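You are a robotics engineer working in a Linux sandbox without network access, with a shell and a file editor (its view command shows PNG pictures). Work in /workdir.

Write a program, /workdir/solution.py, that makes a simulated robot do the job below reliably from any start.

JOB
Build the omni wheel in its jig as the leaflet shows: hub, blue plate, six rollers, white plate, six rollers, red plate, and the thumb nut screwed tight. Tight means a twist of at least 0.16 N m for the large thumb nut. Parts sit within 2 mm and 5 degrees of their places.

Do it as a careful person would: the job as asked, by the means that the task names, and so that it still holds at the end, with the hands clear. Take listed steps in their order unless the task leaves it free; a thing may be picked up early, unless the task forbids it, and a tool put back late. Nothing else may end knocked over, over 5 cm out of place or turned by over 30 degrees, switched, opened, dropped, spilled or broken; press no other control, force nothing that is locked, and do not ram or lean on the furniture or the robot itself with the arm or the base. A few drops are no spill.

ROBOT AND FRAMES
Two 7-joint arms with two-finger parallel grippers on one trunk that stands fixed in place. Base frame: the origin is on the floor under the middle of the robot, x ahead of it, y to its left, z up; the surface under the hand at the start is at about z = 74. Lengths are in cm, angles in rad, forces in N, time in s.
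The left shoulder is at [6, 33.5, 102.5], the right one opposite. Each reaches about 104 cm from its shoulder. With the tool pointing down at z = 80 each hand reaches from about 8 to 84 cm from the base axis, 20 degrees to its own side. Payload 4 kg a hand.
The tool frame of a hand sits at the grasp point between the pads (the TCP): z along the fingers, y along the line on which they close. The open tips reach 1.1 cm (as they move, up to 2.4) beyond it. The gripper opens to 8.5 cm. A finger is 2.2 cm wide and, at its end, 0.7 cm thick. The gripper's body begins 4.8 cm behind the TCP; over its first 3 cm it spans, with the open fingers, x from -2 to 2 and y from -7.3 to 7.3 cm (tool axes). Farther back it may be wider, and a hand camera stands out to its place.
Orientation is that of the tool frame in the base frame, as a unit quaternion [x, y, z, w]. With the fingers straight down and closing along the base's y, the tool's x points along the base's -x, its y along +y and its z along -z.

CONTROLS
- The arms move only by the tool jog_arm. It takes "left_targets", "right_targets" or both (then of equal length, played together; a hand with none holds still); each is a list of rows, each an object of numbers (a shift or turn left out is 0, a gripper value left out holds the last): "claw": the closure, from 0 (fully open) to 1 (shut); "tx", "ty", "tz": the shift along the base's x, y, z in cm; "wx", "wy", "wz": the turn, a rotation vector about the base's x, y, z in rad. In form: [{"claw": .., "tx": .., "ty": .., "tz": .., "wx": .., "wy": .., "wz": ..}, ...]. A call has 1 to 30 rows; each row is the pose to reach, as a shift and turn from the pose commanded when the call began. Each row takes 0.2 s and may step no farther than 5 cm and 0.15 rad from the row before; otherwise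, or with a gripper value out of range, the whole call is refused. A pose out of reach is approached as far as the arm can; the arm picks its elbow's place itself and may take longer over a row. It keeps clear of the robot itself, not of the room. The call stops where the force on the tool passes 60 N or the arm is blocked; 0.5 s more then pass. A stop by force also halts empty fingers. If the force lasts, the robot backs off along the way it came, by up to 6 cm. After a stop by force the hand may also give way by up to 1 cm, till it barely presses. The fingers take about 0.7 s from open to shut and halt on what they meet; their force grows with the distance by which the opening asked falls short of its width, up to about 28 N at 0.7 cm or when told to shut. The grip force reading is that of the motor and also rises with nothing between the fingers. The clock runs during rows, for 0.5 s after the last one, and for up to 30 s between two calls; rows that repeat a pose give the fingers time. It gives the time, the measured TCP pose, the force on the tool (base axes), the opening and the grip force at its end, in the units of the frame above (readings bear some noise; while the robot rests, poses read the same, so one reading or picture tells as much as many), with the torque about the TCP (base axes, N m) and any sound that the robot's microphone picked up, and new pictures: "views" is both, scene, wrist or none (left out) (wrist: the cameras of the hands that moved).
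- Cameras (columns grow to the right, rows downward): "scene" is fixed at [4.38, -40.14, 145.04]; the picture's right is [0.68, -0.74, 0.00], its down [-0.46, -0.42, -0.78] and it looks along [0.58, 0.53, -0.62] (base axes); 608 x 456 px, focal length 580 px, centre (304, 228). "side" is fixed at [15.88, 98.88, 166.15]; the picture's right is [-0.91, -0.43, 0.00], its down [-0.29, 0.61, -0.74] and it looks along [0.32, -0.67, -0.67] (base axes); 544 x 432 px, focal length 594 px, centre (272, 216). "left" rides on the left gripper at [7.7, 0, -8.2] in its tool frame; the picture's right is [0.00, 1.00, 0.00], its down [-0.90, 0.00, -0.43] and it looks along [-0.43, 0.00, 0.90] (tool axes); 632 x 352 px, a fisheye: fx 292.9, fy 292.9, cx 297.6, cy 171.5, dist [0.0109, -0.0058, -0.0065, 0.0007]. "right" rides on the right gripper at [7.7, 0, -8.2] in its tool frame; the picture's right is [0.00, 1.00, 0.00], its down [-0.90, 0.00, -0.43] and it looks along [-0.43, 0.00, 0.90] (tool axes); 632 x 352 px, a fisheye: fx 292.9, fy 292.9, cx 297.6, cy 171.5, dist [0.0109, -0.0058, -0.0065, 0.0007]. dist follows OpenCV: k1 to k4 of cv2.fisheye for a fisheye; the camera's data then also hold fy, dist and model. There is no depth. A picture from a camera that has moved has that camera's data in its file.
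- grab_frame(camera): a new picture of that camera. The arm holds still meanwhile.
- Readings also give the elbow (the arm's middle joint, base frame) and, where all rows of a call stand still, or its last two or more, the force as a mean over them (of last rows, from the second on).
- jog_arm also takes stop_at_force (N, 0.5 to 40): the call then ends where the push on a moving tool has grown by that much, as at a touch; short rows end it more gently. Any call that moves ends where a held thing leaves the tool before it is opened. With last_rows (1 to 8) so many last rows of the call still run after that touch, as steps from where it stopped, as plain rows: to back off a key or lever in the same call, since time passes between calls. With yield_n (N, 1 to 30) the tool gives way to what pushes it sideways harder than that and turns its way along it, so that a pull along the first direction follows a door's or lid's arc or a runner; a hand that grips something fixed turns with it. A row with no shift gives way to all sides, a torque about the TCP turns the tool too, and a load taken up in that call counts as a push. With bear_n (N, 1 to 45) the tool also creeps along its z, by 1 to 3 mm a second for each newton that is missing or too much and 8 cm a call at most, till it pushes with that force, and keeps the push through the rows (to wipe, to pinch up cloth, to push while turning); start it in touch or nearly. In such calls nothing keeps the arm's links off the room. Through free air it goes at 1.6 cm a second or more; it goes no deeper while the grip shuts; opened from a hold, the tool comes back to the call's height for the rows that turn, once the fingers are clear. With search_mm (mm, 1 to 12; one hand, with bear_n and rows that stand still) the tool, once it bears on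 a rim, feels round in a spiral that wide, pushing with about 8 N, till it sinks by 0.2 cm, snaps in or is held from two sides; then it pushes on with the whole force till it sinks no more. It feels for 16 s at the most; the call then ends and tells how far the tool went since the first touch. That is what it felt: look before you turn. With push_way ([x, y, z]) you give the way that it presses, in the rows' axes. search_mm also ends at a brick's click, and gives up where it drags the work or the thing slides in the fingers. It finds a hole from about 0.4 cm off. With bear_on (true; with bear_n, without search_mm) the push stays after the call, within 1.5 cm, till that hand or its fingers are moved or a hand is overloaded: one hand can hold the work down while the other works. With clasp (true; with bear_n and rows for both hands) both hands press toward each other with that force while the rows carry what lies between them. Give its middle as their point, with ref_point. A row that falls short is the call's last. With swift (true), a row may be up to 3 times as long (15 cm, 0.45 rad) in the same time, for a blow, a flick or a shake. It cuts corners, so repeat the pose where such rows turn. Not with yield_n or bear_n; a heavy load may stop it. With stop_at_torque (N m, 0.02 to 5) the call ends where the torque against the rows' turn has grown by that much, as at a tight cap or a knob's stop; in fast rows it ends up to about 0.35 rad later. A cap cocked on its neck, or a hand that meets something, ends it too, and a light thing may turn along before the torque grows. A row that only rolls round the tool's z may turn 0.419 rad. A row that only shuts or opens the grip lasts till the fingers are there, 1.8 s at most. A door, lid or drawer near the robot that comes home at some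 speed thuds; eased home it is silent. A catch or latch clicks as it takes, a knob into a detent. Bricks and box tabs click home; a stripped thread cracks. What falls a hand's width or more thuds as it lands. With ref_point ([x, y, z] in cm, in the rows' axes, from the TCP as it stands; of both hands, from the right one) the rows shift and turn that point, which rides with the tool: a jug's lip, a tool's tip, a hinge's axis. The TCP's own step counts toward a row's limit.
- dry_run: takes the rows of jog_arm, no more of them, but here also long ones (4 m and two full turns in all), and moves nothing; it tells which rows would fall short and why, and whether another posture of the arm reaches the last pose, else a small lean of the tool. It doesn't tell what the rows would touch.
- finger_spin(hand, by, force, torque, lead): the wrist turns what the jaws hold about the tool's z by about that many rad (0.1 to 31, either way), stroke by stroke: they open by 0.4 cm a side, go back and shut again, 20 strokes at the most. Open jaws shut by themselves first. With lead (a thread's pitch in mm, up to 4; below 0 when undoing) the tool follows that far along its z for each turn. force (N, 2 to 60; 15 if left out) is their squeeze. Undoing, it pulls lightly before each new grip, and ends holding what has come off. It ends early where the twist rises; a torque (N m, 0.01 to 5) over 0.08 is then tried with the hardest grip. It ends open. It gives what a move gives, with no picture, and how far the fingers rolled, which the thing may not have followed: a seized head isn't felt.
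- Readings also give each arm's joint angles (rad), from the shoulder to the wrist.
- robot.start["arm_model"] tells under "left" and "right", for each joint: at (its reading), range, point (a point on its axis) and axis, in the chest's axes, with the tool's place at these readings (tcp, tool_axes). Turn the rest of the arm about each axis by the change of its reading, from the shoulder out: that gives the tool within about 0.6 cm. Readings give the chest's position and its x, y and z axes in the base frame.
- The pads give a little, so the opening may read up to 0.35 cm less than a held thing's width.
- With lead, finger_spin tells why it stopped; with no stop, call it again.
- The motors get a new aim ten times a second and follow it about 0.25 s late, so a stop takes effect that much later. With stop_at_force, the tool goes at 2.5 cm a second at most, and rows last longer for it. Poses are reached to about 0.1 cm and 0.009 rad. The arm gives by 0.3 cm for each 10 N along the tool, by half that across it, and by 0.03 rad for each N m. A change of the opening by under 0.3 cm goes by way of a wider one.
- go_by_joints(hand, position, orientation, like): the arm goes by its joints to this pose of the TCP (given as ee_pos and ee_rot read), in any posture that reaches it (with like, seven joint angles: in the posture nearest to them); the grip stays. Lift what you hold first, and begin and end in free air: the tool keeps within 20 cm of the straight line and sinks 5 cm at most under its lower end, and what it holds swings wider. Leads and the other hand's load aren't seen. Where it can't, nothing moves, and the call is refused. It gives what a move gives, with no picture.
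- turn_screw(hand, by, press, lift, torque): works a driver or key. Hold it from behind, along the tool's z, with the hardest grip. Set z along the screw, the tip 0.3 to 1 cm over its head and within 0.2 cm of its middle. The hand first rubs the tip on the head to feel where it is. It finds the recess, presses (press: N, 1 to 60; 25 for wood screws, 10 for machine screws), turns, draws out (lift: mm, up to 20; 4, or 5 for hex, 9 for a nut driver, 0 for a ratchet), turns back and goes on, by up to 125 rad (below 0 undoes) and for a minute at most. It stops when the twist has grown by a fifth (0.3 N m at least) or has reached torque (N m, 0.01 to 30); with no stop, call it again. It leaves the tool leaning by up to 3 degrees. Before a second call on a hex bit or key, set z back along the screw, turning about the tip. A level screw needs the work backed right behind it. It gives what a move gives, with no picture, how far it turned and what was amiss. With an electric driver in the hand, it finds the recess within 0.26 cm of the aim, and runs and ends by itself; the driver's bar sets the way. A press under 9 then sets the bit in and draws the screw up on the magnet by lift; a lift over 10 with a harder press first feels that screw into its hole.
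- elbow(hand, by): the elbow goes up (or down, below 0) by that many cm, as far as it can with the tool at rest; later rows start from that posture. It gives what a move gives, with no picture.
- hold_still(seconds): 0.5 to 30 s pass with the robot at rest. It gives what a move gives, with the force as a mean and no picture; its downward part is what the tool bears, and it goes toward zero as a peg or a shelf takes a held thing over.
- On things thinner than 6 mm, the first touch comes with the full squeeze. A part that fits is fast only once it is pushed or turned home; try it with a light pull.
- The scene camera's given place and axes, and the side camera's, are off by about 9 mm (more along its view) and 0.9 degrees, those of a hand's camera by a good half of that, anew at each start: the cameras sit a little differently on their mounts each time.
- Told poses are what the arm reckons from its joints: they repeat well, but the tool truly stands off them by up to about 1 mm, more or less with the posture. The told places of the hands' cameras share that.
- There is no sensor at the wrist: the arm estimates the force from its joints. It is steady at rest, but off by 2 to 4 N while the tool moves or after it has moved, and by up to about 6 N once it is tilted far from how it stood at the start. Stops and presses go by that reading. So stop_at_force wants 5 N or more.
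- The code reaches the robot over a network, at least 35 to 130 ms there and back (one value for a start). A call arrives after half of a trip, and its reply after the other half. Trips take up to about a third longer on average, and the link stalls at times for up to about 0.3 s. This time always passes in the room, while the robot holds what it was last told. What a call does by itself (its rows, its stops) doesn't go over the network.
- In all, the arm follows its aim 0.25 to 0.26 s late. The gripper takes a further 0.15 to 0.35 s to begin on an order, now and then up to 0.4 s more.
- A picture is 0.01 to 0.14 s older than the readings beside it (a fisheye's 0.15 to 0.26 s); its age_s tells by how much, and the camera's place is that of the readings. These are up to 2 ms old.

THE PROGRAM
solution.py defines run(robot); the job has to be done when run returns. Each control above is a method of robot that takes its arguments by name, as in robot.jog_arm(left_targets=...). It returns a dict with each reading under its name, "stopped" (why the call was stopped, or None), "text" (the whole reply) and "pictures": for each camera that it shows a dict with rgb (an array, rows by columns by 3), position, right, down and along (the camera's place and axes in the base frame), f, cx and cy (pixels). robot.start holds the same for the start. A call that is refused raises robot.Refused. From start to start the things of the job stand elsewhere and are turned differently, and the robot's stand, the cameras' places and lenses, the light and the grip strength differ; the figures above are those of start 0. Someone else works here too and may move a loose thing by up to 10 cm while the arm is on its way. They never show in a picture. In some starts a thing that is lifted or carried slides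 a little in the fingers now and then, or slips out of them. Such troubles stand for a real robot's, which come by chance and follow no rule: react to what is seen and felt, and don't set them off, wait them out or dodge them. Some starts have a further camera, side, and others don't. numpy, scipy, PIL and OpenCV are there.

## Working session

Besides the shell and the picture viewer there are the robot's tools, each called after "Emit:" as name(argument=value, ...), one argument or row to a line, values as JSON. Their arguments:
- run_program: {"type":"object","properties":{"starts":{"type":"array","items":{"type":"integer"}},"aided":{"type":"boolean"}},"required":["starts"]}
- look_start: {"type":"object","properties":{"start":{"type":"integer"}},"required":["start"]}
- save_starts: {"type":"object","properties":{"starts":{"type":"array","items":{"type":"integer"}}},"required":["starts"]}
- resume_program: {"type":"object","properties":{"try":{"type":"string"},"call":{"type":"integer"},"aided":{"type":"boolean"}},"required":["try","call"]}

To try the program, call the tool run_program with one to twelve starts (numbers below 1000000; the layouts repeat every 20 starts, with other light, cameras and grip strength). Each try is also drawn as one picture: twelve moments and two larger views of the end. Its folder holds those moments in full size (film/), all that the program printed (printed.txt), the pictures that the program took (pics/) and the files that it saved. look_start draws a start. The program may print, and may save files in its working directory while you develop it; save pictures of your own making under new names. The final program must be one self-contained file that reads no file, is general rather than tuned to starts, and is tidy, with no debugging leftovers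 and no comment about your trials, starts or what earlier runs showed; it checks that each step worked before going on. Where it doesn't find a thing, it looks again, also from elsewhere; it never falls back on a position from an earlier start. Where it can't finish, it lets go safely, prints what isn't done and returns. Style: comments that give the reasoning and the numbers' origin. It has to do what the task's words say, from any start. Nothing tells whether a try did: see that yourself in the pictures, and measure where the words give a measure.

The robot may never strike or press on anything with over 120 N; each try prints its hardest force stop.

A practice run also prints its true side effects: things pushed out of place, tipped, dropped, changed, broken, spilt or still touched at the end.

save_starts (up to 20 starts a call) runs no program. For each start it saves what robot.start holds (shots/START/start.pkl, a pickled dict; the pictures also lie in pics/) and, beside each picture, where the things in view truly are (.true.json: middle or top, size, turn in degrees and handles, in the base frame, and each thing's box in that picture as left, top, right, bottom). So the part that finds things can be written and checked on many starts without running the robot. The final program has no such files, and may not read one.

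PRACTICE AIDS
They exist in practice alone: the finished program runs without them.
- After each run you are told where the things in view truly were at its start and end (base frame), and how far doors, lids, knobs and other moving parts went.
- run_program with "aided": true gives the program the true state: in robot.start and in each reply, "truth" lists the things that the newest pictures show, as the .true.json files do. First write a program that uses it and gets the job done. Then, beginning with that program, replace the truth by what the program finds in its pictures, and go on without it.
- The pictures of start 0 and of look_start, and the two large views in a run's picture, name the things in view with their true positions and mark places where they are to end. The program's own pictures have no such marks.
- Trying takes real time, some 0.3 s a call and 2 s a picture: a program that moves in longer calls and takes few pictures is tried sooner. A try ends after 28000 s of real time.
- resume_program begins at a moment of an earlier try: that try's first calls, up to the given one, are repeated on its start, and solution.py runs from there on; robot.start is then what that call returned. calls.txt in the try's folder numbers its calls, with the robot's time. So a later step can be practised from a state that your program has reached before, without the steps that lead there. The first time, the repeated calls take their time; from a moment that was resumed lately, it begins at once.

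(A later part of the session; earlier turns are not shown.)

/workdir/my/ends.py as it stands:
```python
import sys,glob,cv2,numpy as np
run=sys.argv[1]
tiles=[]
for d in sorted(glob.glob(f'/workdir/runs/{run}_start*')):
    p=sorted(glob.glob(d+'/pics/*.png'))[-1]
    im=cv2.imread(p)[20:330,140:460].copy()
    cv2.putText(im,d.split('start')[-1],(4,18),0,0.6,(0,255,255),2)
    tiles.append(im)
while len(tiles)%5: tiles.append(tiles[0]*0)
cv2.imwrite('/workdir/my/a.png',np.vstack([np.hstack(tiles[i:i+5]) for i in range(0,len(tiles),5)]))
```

View /workdir/my/a.png

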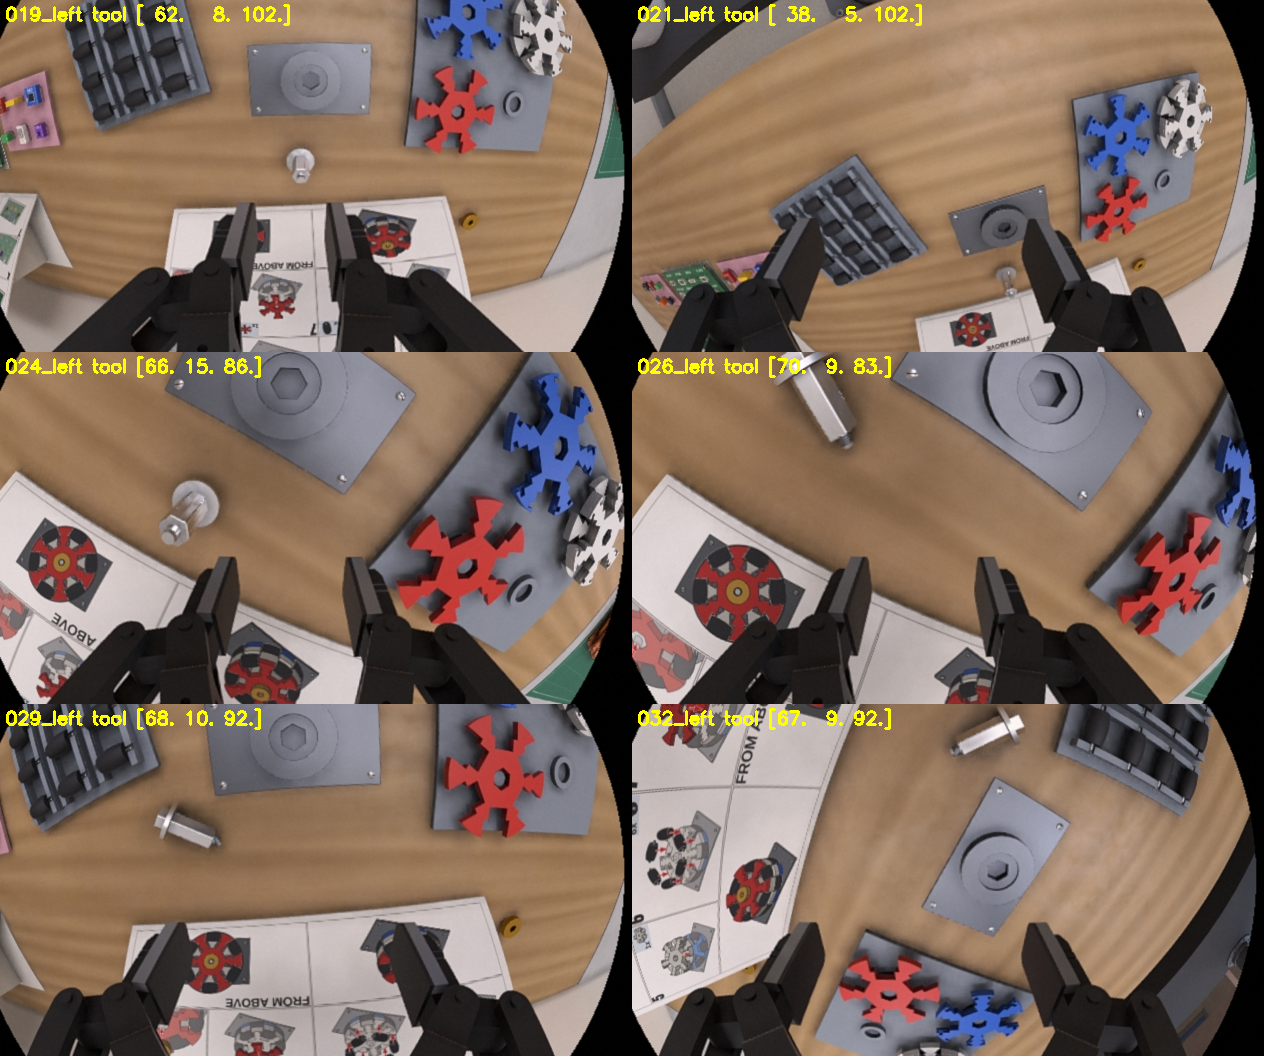

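Emit:
run_program(
  starts=[150,151,152,153,154,155,156,157,158,159],
)

```text
start 150: the program ran to its end; ended at 831 s after 374 calls; force stops 0; side effects: none; picture: runs/036_start150/film.png
truly, at the start (base frame, cm): hex hub middle [53.2, 4.3, 75.9], turned 15.0 degrees; lower plate middle [48.3, 12.0, 76.5], turned -58.0 degrees; roller middle [62.6, -31.3, 76.2], turned -165.0 degrees; roller middle [58.2, -32.5, 76.2], turned -165.0 degrees; roller middle [53.7, -33.7, 76.2], turned -165.0 degrees; roller middle [49.3, -35.0, 76.2], turned -165.0 degrees; roller middle [61.0, -25.5, 76.2], turned -165.0 degrees; roller middle [56.6, -26.7, 76.2], turned -165.0 degrees; middle plate middle [42.8, 24.3, 77.2], turned -66.0 degrees; roller middle [52.2, -28.0, 76.2], turned -165.0 degrees; roller middle [47.7, -29.2, 76.2], turned -165.0 degrees; roller middle [59.4, -19.7, 76.2], turned -165.0 degrees; roller middle [55.0, -20.9, 76.2], turned -165.0 degrees; roller middle [50.6, -22.2, 76.2], turned -165.0 degrees; roller middle [46.1, -23.4, 76.2], turned -165.0 degrees; upper plate middle [60.2, 17.3, 76.4], turned -66.0 degrees
truly, at the end (base frame, cm): hex hub middle [54.5, -5.0, 77.7], turned 91.0 degrees; lower plate middle [54.5, -5.0, 76.3], turned -90.0 degrees; roller middle [59.0, -2.4, 76.5], turned -149.0 degrees; roller middle [50.1, -7.6, 76.5], turned 30.0 degrees; roller middle [54.5, 0.2, 76.5], turned -90.0 degrees; roller middle [54.5, -10.2, 76.5], turned 90.0 degrees; roller middle [59.0, -7.5, 76.5], turned -30.0 degrees; roller middle [50.1, -2.4, 76.5], turned 150.0 degrees; middle plate middle [54.5, -5.0, 78.0], turned -90.0 degrees; roller middle [57.1, -0.5, 78.9], turned -120.0 degrees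; roller middle [52.0, -9.4, 78.9], turned -120.0 degrees; roller middle [59.6, -4.9, 78.9], turned 0.0 degrees; roller middle [49.4, -5.0, 78.9], turned -180.0 degrees; roller middle [57.1, -9.4, 78.9], turned -60.0 degrees; roller middle [51.9, -0.6, 78.9], turned 120.0 degrees; upper plate middle [54.5, -5.0, 79.6], turned -30.0 degrees
hub: the grip missed
The wheel is built and its nut is tight.

start 151: the program ran to its end; ended at 812 s after 379 calls; force stops 0; side effects: none; picture: runs/036_start151/film.png
truly, at the start (base frame, cm): hex hub middle [75.8, -3.4, 77.2], turned 90.0 degrees; lower plate middle [54.2, 17.6, 76.5], turned -105.0 degrees; roller middle [66.4, -35.8, 76.2], turned 166.0 degrees; roller middle [61.9, -34.7, 76.2], turned 166.0 degrees; roller middle [57.4, -33.6, 76.2], turned 166.0 degrees; roller middle [53.0, -32.4, 76.2], turned 166.0 degrees; roller middle [67.8, -29.9, 76.2], turned 166.0 degrees; roller middle [63.4, -28.8, 76.2], turned 166.0 degrees; middle plate middle [57.6, 30.7, 77.2], turned -105.0 degrees; roller middle [58.9, -27.7, 76.2], turned 166.0 degrees; roller middle [54.4, -26.6, 76.2], turned 166.0 degrees; roller middle [69.3, -24.1, 76.2], turned 166.0 degrees; roller middle [64.8, -23.0, 76.2], turned 166.0 degrees; roller middle [60.3, -21.9, 76.2], turned 166.0 degrees; roller middle [55.9, -20.8, 76.2], turned 166.0 degrees; upper plate middle [66.8, 14.3, 76.4], turned -105.0 degrees
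truly, at the end (base frame, cm): hex hub middle [64.5, -5.0, 77.7], turned 91.0 degrees; lower plate middle [64.5, -5.0, 76.3], turned -150.0 degrees; roller middle [69.0, -2.4, 76.5], turned -150.0 degrees; roller middle [60.0, -7.6, 76.5], turned -151.0 degrees; roller middle [69.0, -7.6, 76.5], turned 150.0 degrees; roller middle [60.0, -2.4, 76.5], turned 150.0 degrees; roller middle [64.5, 0.2, 76.5], turned -90.0 degrees; roller middle [64.5, -10.2, 76.5], turned 90.0 degrees; middle plate middle [64.5, -5.0, 78.0], turned -90.0 degrees; roller middle [69.6, -5.0, 78.9], turned -180.0 degrees; roller middle [59.4, -5.0, 78.9], turned 180.0 degrees; roller middle [67.1, -0.6, 78.9], turned 60.0 degrees; roller middle [67.1, -9.4, 78.9], turned -60.0 degrees; roller middle [61.9, -9.5, 78.9], turned 60.0 degrees; roller middle [61.9, -0.6, 78.9], turned -60.0 degrees; upper plate middle [64.5, -5.0, 79.6], turned -150.0 degrees
red plate: it slipped out of the fingers
The wheel is built and its nut is tight.

start 152: the program ran to its end; ended at 927 s after 435 calls; force stops 0; side effects: none; picture: runs/036_start152/film.png
truly, at the start (base frame, cm): hex hub middle [74.0, -8.5, 77.2], turned -89.0 degrees; lower plate middle [52.0, 16.7, 76.5], turned -100.0 degrees; roller middle [69.3, -37.2, 76.2], turned 157.0 degrees; roller middle [65.0, -35.4, 76.2], turned 157.0 degrees; roller middle [60.8, -33.6, 76.2], turned 157.0 degrees; roller middle [56.6, -31.7, 76.2], turned 157.0 degrees; roller middle [71.6, -31.6, 76.2], turned 157.0 degrees; roller middle [67.4, -29.8, 76.2], turned 157.0 degrees; middle plate middle [54.4, 30.1, 77.2], turned -100.0 degrees; roller middle [63.2, -28.0, 76.2], turned 157.0 degrees; roller middle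 [58.9, -26.2, 76.2], turned 157.0 degrees; roller middle [74.0, -26.1, 76.2], turned 157.0 degrees; roller middle [69.7, -24.3, 76.2], turned 157.0 degrees; roller middle [65.5, -22.5, 76.2], turned 157.0 degrees; roller middle [61.3, -20.7, 76.2], turned 157.0 degrees; upper plate middle [64.8, 14.5, 76.4], turned -100.0 degrees
truly, at the end (base frame, cm): hex hub middle [59.5, -5.0, 77.7], turned -90.0 degrees; lower plate middle [59.5, -5.0, 76.3], turned -90.0 degrees; roller middle [64.0, -2.4, 76.5], turned -150.0 degrees; roller middle [55.1, -7.6, 76.5], turned -150.0 degrees; roller middle [64.0, -7.6, 76.5], turned 150.0 degrees; roller middle [59.5, 0.2, 76.5], turned -89.0 degrees; roller middle [59.6, -10.1, 76.5], turned -90.0 degrees; roller middle [55.1, -2.5, 76.5], turned 150.0 degrees; middle plate middle [59.5, -5.0, 78.0], turned -90.0 degrees; roller middle [54.4, -5.0, 78.9], turned -180.0 degrees; roller middle [64.7, -5.0, 78.9], turned 0.0 degrees; roller middle [62.1, -9.4, 78.9], turned 120.0 degrees; roller middle [62.1, -0.5, 78.9], turned -119.0 degrees; roller middle [57.0, -0.6, 78.9], turned 120.0 degrees; roller middle [57.0, -9.4, 78.9], turned -120.0 degrees; upper plate middle [59.5, -5.0, 79.6], turned -90.0 degrees
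hub: it is not where it was
red plate: it slipped out of the fingers
red plate: it slipped out of the fingers
thumb nut: it is not where it was
The wheel is built and its nut is tight.

start 153: the program ran to its end; ended at 709 s after 323 calls; force stops 0; side effects: none; picture: runs/036_start153/film.png
truly, at the start (base frame, cm): hex hub middle [59.8, 5.9, 77.6], turned -173.0 degrees; lower plate middle [57.2, 21.9, 76.5], turned -88.0 degrees; roller middle [63.7, -28.2, 76.2], turned 160.0 degrees; roller middle [59.4, -26.6, 76.2], turned 160.0 degrees; roller middle [55.1, -25.0, 76.2], turned 160.0 degrees; roller middle [50.8, -23.4, 76.2], turned 160.0 degrees; roller middle [65.8, -22.5, 76.2], turned 160.0 degrees; roller middle [61.5, -20.9, 76.2], turned 160.0 degrees; middle plate middle [56.8, 35.5, 77.2], turned -88.0 degrees; roller middle [57.2, -19.3, 76.2], turned 160.0 degrees; roller middle [52.8, -17.8, 76.2], turned 160.0 degrees; roller middle [67.9, -16.9, 76.2], turned 160.0 degrees; roller middle [63.5, -15.3, 76.2], turned 160.0 degrees; roller middle [59.2, -13.7, 76.2], turned 160.0 degrees; roller middle [54.9, -12.1, 76.2], turned 160.0 degrees; upper plate middle [70.2, 22.3, 76.4], turned -88.0 degrees
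truly, at the end (base frame, cm): hex hub middle [59.5, 0.0, 77.7], turned -150.0 degrees; lower plate middle [59.5, 0.0, 76.3], turned -90.0 degrees; roller middle [55.1, -2.6, 76.5], turned -150.0 degrees; roller middle [63.9, 2.6, 76.5], turned 30.0 degrees; roller middle [64.0, -2.5, 76.5], turned 150.0 degrees; roller middle [55.0, 2.6, 76.5], turned 150.0 degrees; roller middle [59.5, 5.2, 76.5], turned -90.0 degrees; roller middle [59.6, -5.2, 76.5], turned 90.0 degrees; middle plate middle [59.5, 0.0, 78.0], turned -90.0 degrees; roller middle [54.4, 0.0, 78.9], turned 0.0 degrees; roller middle [64.6, 0.0, 78.9], turned 0.0 degrees; roller middle [62.1, -4.4, 78.9], turned 120.0 degrees; roller middle [56.9, 4.5, 78.9], turned 119.0 degrees; roller middle [62.0, 4.4, 78.9], turned 60.0 degrees; roller middle [57.0, -4.5, 78.9], turned -120.0 degrees; upper plate middle [59.5, 0.0, 79.6], turned -90.0 degrees
The wheel is built and its nut is tight.

start 154: the program ran to its end; ended at 760 s after 364 calls; force stops 0; side effects: none; picture: runs/036_start154/film.png
truly, at the start (base frame, cm): hex hub middle [72.0, 1.0, 77.2], turned 28.0 degrees; lower plate middle [55.1, 19.1, 76.5], turned -87.0 degrees; roller middle [57.3, -28.1, 76.2], turned 169.0 degrees; roller middle [52.7, -27.2, 76.2], turned 169.0 degrees; roller middle [48.2, -26.4, 76.2], turned 169.0 degrees; roller middle [43.7, -25.6, 76.2], turned 169.0 degrees; roller middle [58.4, -22.2, 76.2], turned 169.0 degrees; roller middle [53.8, -21.3, 76.2], turned 169.0 degrees; middle plate middle [54.4, 32.7, 77.2], turned -87.0 degrees; roller middle [49.3, -20.5, 76.2], turned 169.0 degrees; roller middle [44.8, -19.7, 76.2], turned 169.0 degrees; roller middle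 [59.5, -16.3, 76.2], turned 169.0 degrees; roller middle [54.9, -15.4, 76.2], turned 169.0 degrees; roller middle [50.4, -14.6, 76.2], turned 169.0 degrees; roller middle [45.9, -13.8, 76.2], turned 169.0 degrees; upper plate middle [68.1, 19.8, 76.4], turned -87.0 degrees
truly, at the end (base frame, cm): hex hub middle [59.5, 0.1, 77.7], turned 30.0 degrees; lower plate middle [59.5, 0.1, 76.3], turned -90.0 degrees; roller middle [55.0, -2.5, 76.5], turned -150.0 degrees; roller middle [64.0, 2.6, 76.5], turned 30.0 degrees; roller middle [63.9, -2.5, 76.5], turned 150.0 degrees; roller middle [55.1, 2.7, 76.5], turned 150.0 degrees; roller middle [59.5, 5.3, 76.5], turned -90.0 degrees; roller middle [59.5, -5.1, 76.5], turned -91.0 degrees; middle plate middle [59.5, 0.1, 78.0], turned -90.0 degrees; roller middle [64.7, 0.0, 78.9], turned 179.0 degrees; roller middle [54.4, 0.0, 78.9], turned 180.0 degrees; roller middle [62.1, 4.5, 78.9], turned -120.0 degrees; roller middle [62.1, -4.5, 78.9], turned 120.0 degrees; roller middle [57.0, -4.4, 78.9], turned -121.0 degrees; roller middle [56.9, 4.5, 78.9], turned 120.0 degrees; upper plate middle [59.5, 0.0, 79.6], turned -90.0 degrees
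red plate: it slipped out of the fingers
The wheel is built and its nut is tight.

start 155: the program ran to its end; ended at 751 s after 344 calls; force stops 0; side effects: none; picture: runs/036_start155/film.png
truly, at the start (base frame, cm): hex hub middle [40.4, -3.6, 77.2], turned -110.0 degrees; lower plate middle [54.5, 16.2, 76.5], turned -88.0 degrees; roller middle [63.3, -29.9, 76.2], turned -169.0 degrees; roller middle [58.8, -30.8, 76.2], turned -169.0 degrees; roller middle [54.3, -31.7, 76.2], turned -169.0 degrees; roller middle [49.8, -32.6, 76.2], turned -169.0 degrees; roller middle [62.2, -24.1, 76.2], turned -169.0 degrees; roller middle [57.7, -24.9, 76.2], turned -169.0 degrees; middle plate middle [53.9, 29.8, 77.2], turned -88.0 degrees; roller middle [53.1, -25.8, 76.2], turned -169.0 degrees; roller middle [48.6, -26.7, 76.2], turned -169.0 degrees; roller middle [61.0, -18.2, 76.2], turned -169.0 degrees; roller middle [56.5, -19.0, 76.2], turned -169.0 degrees; roller middle [52.0, -19.9, 76.2], turned -169.0 degrees; roller middle [47.5, -20.8, 76.2], turned -169.0 degrees; upper plate middle [67.5, 16.8, 76.4], turned -88.0 degrees
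truly, at the end (base frame, cm): hex hub middle [54.5, 0.0, 77.7], turned -89.0 degrees; lower plate middle [54.5, 0.0, 76.3], turned -89.0 degrees; roller middle [58.9, 2.6, 76.5], turned 31.0 degrees; roller middle [50.1, -2.6, 76.5], turned -149.0 degrees; roller middle [54.5, 5.2, 76.5], turned -89.0 degrees; roller middle [54.6, -5.1, 76.5], turned -89.0 degrees; roller middle [59.0, -2.5, 76.5], turned 151.0 degrees; roller middle [50.0, 2.6, 76.5], turned 150.0 degrees; middle plate middle [54.5, 0.0, 78.0], turned -89.0 degrees; roller middle [57.1, 4.5, 78.9], turned -120.0 degrees; roller middle [52.0, -4.5, 78.9], turned 61.0 degrees; roller middle [59.7, 0.1, 78.9], turned -179.0 degrees; roller middle [49.4, -0.1, 78.9], turned -179.0 degrees; roller middle [57.1, -4.4, 78.9], turned -60.0 degrees; roller middle [51.9, 4.4, 78.9], turned -59.0 degrees; upper plate middle [54.5, 0.0, 79.6], turned -90.0 degrees
roller 6: it does not show in its seat
The wheel is built and its nut is tight.

start 156: the program ran to its end; ended at 775 s after 357 calls; force stops 0; side effects: none; picture: runs/036_start156/film.png
truly, at the start (base frame, cm): hex hub middle [49.4, 4.6, 77.2], turned -81.0 degrees; lower plate middle [58.1, 24.7, 76.5], turned -93.0 degrees; roller middle [59.1, -22.6, 76.2], turned 170.0 degrees; roller middle [54.6, -21.8, 76.2], turned 170.0 degrees; roller middle [50.1, -20.9, 76.2], turned 170.0 degrees; roller middle [45.6, -20.1, 76.2], turned 170.0 degrees; roller middle [60.2, -16.7, 76.2], turned 170.0 degrees; roller middle [55.7, -15.9, 76.2], turned 170.0 degrees; middle plate middle [58.8, 38.3, 77.2], turned -93.0 degrees; roller middle [51.2, -15.0, 76.2], turned 170.0 degrees; roller middle [46.7, -14.2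, 76.2], turned 170.0 degrees; roller middle [61.3, -10.8, 76.2], turned 170.0 degrees; roller middle [56.8, -10.0, 76.2], turned 170.0 degrees; roller middle [52.3, -9.1, 76.2], turned 170.0 degrees; roller middle [47.8, -8.3, 76.2], turned 170.0 degrees; upper plate middle [71.0, 24.0, 76.4], turned -93.0 degrees
truly, at the end (base frame, cm): hex hub middle [59.5, 5.0, 77.7], turned -90.0 degrees; lower plate middle [59.5, 5.0, 76.3], turned -91.0 degrees; roller middle [55.1, 2.6, 76.5], turned -151.0 degrees; roller middle [64.0, 7.5, 76.5], turned 29.0 degrees; roller middle [64.0, 2.4, 76.5], turned 149.0 degrees; roller middle [55.1, 7.7, 76.5], turned 149.0 degrees; roller middle [59.6, 10.2, 76.5], turned -91.0 degrees; roller middle [59.5, -0.1, 76.5], turned -91.0 degrees; middle plate middle [59.5, 5.0, 78.0], turned -91.0 degrees; roller middle [64.6, 5.0, 78.9], turned 179.0 degrees; roller middle [54.4, 5.1, 78.9], turned 179.0 degrees; roller middle [62.1, 9.5, 78.9], turned -121.0 degrees; roller middle [62.1, 0.5, 78.9], turned 119.0 degrees; roller middle [57.0, 9.6, 78.9], turned 119.0 degrees; roller middle [56.9, 0.6, 78.9], turned 58.0 degrees; upper plate middle [59.5, 5.0, 79.6], turned -90.0 degrees
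The wheel is built and its nut is tight.

start 157: the program ran to its end; ended at 723 s after 329 calls; force stops 0; side effects: none; picture: runs/036_start157/film.png
truly, at the start (base frame, cm): hex hub middle [49.8, -1.5, 77.2], turned 100.0 degrees; lower plate middle [57.6, 21.9, 76.5], turned -88.0 degrees; roller middle [62.9, -33.6, 76.2], turned 144.0 degrees; roller middle [59.1, -30.9, 76.2], turned 144.0 degrees; roller middle [55.4, -28.2, 76.2], turned 144.0 degrees; roller middle [51.7, -25.5, 76.2], turned 144.0 degrees; roller middle [66.4, -28.8, 76.2], turned 144.0 degrees; roller middle [62.7, -26.1, 76.2], turned 144.0 degrees; middle plate middle [57.2, 35.5, 77.2], turned -88.0 degrees; roller middle [59.0, -23.4, 76.2], turned 144.0 degrees; roller middle [55.3, -20.6, 76.2], turned 144.0 degrees; roller middle [69.9, -23.9, 76.2], turned 144.0 degrees; roller middle [66.2, -21.2, 76.2], turned 144.0 degrees; roller middle [62.5, -18.5, 76.2], turned 144.0 degrees; roller middle [58.8, -15.8, 76.2], turned 144.0 degrees; upper plate middle [70.6, 22.4, 76.4], turned -88.0 degrees
truly, at the end (base frame, cm): hex hub middle [59.5, 0.0, 77.7], turned 90.0 degrees; lower plate middle [59.5, 0.0, 76.3], turned -90.0 degrees; roller middle [64.0, -2.6, 76.5], turned 150.0 degrees; roller middle [55.1, 2.6, 76.5], turned 150.0 degrees; roller middle [55.0, -2.5, 76.5], turned -150.0 degrees; roller middle [64.0, 2.6, 76.5], turned -150.0 degrees; roller middle [59.5, -5.1, 76.5], turned -90.0 degrees; roller middle [59.6, 5.2, 76.5], turned 89.0 degrees; middle plate middle [59.5, 0.0, 78.0], turned -90.0 degrees; roller middle [54.3, 0.0, 78.9], turned 180.0 degrees; roller middle [64.7, 0.0, 78.9], turned 179.0 degrees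; roller middle [62.1, -4.5, 78.9], turned 120.0 degrees; roller middle [56.9, 4.5, 78.9], turned -60.0 degrees; roller middle [62.1, 4.4, 78.9], turned -120.0 degrees; roller middle [57.0, -4.5, 78.9], turned -120.0 degrees; upper plate middle [59.5, 0.0, 79.6], turned -90.0 degrees
The wheel is built and its nut is tight.

start 158: the program ran to its end; ended at 749 s after 337 calls; force stops 0; side effects: none; picture: runs/036_start158/film.png
truly, at the start (base frame, cm): hex hub middle [58.9, 6.6, 77.6], turned -142.0 degrees; lower plate middle [53.2, 20.6, 76.5], turned -65.0 degrees; roller middle [62.9, -31.3, 76.2], turned 166.0 degrees; roller middle [58.4, -30.1, 76.2], turned 166.0 degrees; roller middle [53.9, -29.0, 76.2], turned 166.0 degrees; roller middle [49.5, -27.9, 76.2], turned 166.0 degrees; roller middle [64.3, -25.4, 76.2], turned 166.0 degrees; roller middle [59.9, -24.3, 76.2], turned 166.0 degrees; middle plate middle [47.4, 32.9, 77.2], turned -65.0 degrees; roller middle [55.4, -23.2, 76.2], turned 166.0 degrees; roller middle [51.0, -22.0, 76.2], turned 166.0 degrees; roller middle [65.8, -19.6, 76.2], turned 166.0 degrees; roller middle [61.4, -18.5, 76.2], turned 166.0 degrees; roller middle [56.9, -17.4, 76.2], turned 166.0 degrees; roller middle [52.4, -16.2, 76.2], turned 166.0 degrees; upper plate middle [65.0, 26.2, 76.4], turned -65.0 degrees
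truly, at the end (base frame, cm): hex hub middle [59.5, 0.0, 77.7], turned -149.0 degrees; lower plate middle [59.5, 0.0, 76.3], turned -90.0 degrees; roller middle [55.1, -2.6, 76.5], turned -150.0 degrees; roller middle [64.0, 2.6, 76.5], turned -151.0 degrees; roller middle [64.0, -2.6, 76.5], turned 150.0 degrees; roller middle [55.1, 2.6, 76.5], turned 151.0 degrees; roller middle [59.6, 5.2, 76.5], turned 90.0 degrees; roller middle [59.5, -5.1, 76.5], turned -89.0 degrees; middle plate middle [59.5, 0.0, 78.0], turned -90.0 degrees; roller middle [64.7, 0.1, 78.9], turned -180.0 degrees; roller middle [54.4, 0.0, 78.9], turned -180.0 degrees; roller middle [62.1, 4.5, 78.9], turned -120.0 degrees; roller middle [56.9, -4.5, 78.9], turned 60.0 degrees; roller middle [62.1, -4.4, 78.9], turned 120.0 degrees; roller middle [57.0, 4.4, 78.9], turned 120.0 degrees; upper plate middle [59.5, 0.0, 79.6], turned -90.0 degrees
The wheel is built and its nut is tight.

start 159: the program ran to its end; ended at 800 s after 370 calls; force stops 0; side effects: none; picture: runs/036_start159/film.png
truly, at the start (base frame, cm): hex hub middle [69.2, -3.0, 77.2], turned 175.0 degrees; lower plate middle [57.8, 12.7, 76.5], turned -90.0 degrees; roller middle [65.8, -35.2, 76.2], turned 174.0 degrees; roller middle [61.2, -34.8, 76.2], turned 174.0 degrees; roller middle [56.7, -34.3, 76.2], turned 174.0 degrees; roller middle [52.1, -33.9, 76.2], turned 174.0 degrees; roller middle [66.4, -29.3, 76.2], turned 174.0 degrees; roller middle [61.8, -28.8, 76.2], turned 174.0 degrees; middle plate middle [57.8, 26.3, 77.2], turned -90.0 degrees; roller middle [57.2, -28.4, 76.2], turned 174.0 degrees; roller middle [52.7, -27.9, 76.2], turned 174.0 degrees; roller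 middle [67.0, -23.3, 76.2], turned 174.0 degrees; roller middle [62.4, -22.8, 76.2], turned 174.0 degrees; roller middle [57.8, -22.4, 76.2], turned 174.0 degrees; roller middle [53.3, -21.9, 76.2], turned 174.0 degrees; upper plate middle [70.8, 12.7, 76.4], turned -90.0 degrees
truly, at the end (base frame, cm): hex hub middle [59.5, -5.0, 77.7], turned 151.0 degrees; lower plate middle [59.5, -5.0, 76.3], turned -90.0 degrees; roller middle [64.0, -2.5, 76.5], turned 30.0 degrees; roller middle [55.1, -7.5, 76.5], turned -150.0 degrees; roller middle [63.9, -7.6, 76.5], turned -30.0 degrees; roller middle [55.0, -2.4, 76.5], turned 150.0 degrees; roller middle [59.5, 0.1, 76.5], turned -90.0 degrees; roller middle [59.5, -10.2, 76.5], turned 90.0 degrees; middle plate middle [59.5, -5.0, 78.0], turned -90.0 degrees; roller middle [64.6, -5.0, 78.9], turned 0.0 degrees; roller middle [54.4, -5.0, 78.9], turned 179.0 degrees; roller middle [62.1, -0.6, 78.9], turned 60.0 degrees; roller middle [56.9, -9.4, 78.9], turned -120.0 degrees; roller middle [62.1, -9.5, 78.9], turned 119.0 degrees; roller middle [56.9, -0.5, 78.9], turned -60.0 degrees; upper plate middle [59.5, -5.0, 79.6], turned -90.0 degrees
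hub: it is not where it was
The wheel is built and its nut is tight.
```

```bash
cd /workdir; python my/ends.py 036; cmp solution.py final_candidate_3.py && cmp solution.py runs/036_start159/solution.py && echo same; cat runs/03[56]_start*/printed.txt | sort | uniq -c; grep -n -i -E '#.*(start [0-9]|trial|earlier run|debug|TODO)' solution.py; grep -n -E '^import|^from|print\(' solution.py; python -m pyflakes solution.py 2>&1 | head -5
```

```text
same
     20 The wheel is built and its nut is tight.
      1 blue plate: it is not where it was
      1 blue plate: it slipped out of the fingers
      1 blue plate: the grip missed
      3 hub: it is not where it was
      1 hub: it slipped out of the fingers
      1 hub: the grip missed
      4 red plate: it slipped out of the fingers
      2 roller 6: it does not show in its seat
      1 thumb nut: it is not where it was
      1 white plate: the grip missed
15:from bisect import bisect_left
16:from collections import Counter
17:from dataclasses import dataclass
18:from functools import cache, cached_property
19:from itertools import cycle, islice, pairwise, product
20:from operator import itemgetter
22:import cv2
23:import numpy as np
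24:from numpy.linalg import inv, norm
25:from scipy.spatial.transform import Rotation
1783:            print(f"{task}: {trouble}")
1792:            print("The jig was not found.")
1817:        print("Not done: " + ", ".join(job.undone()) if job.undone() else "The wheel is built and its nut is tight.")
python3.13: No module named pyflakes
```

View /workdir/my/a.png

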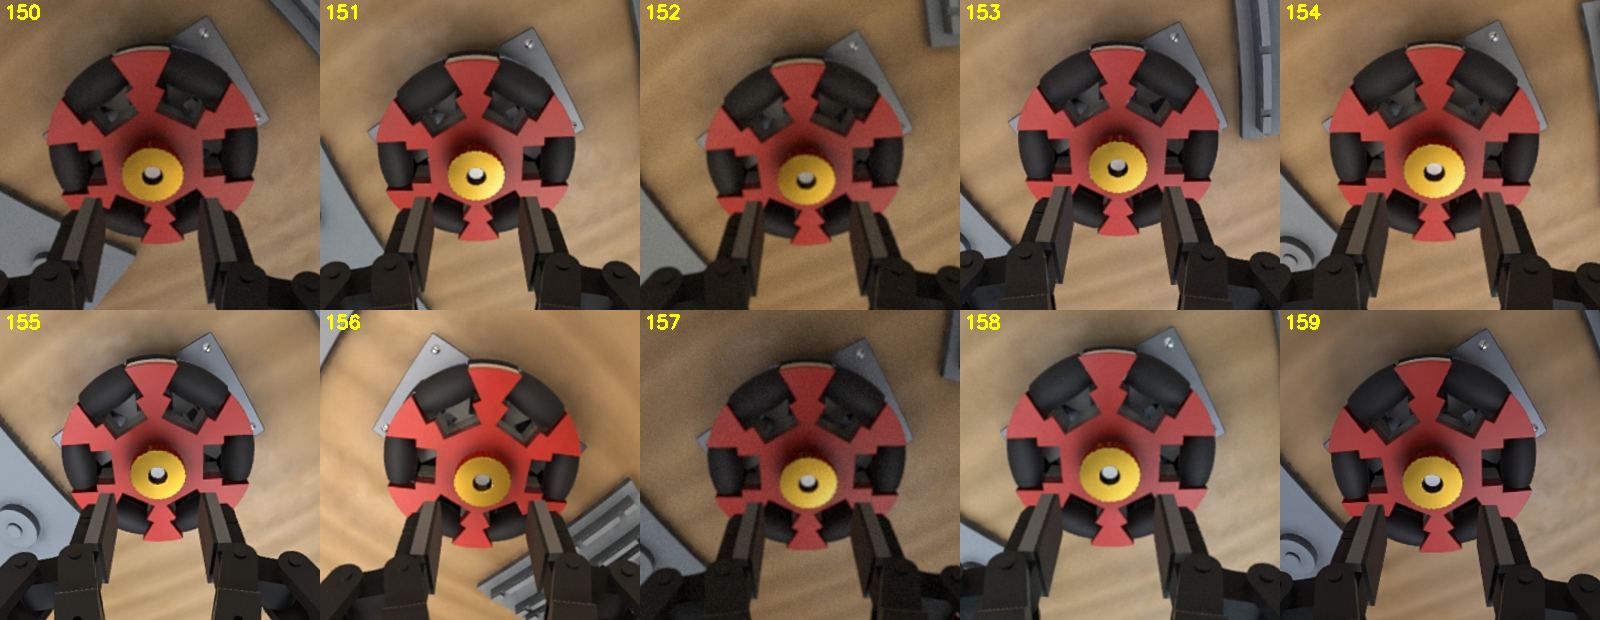

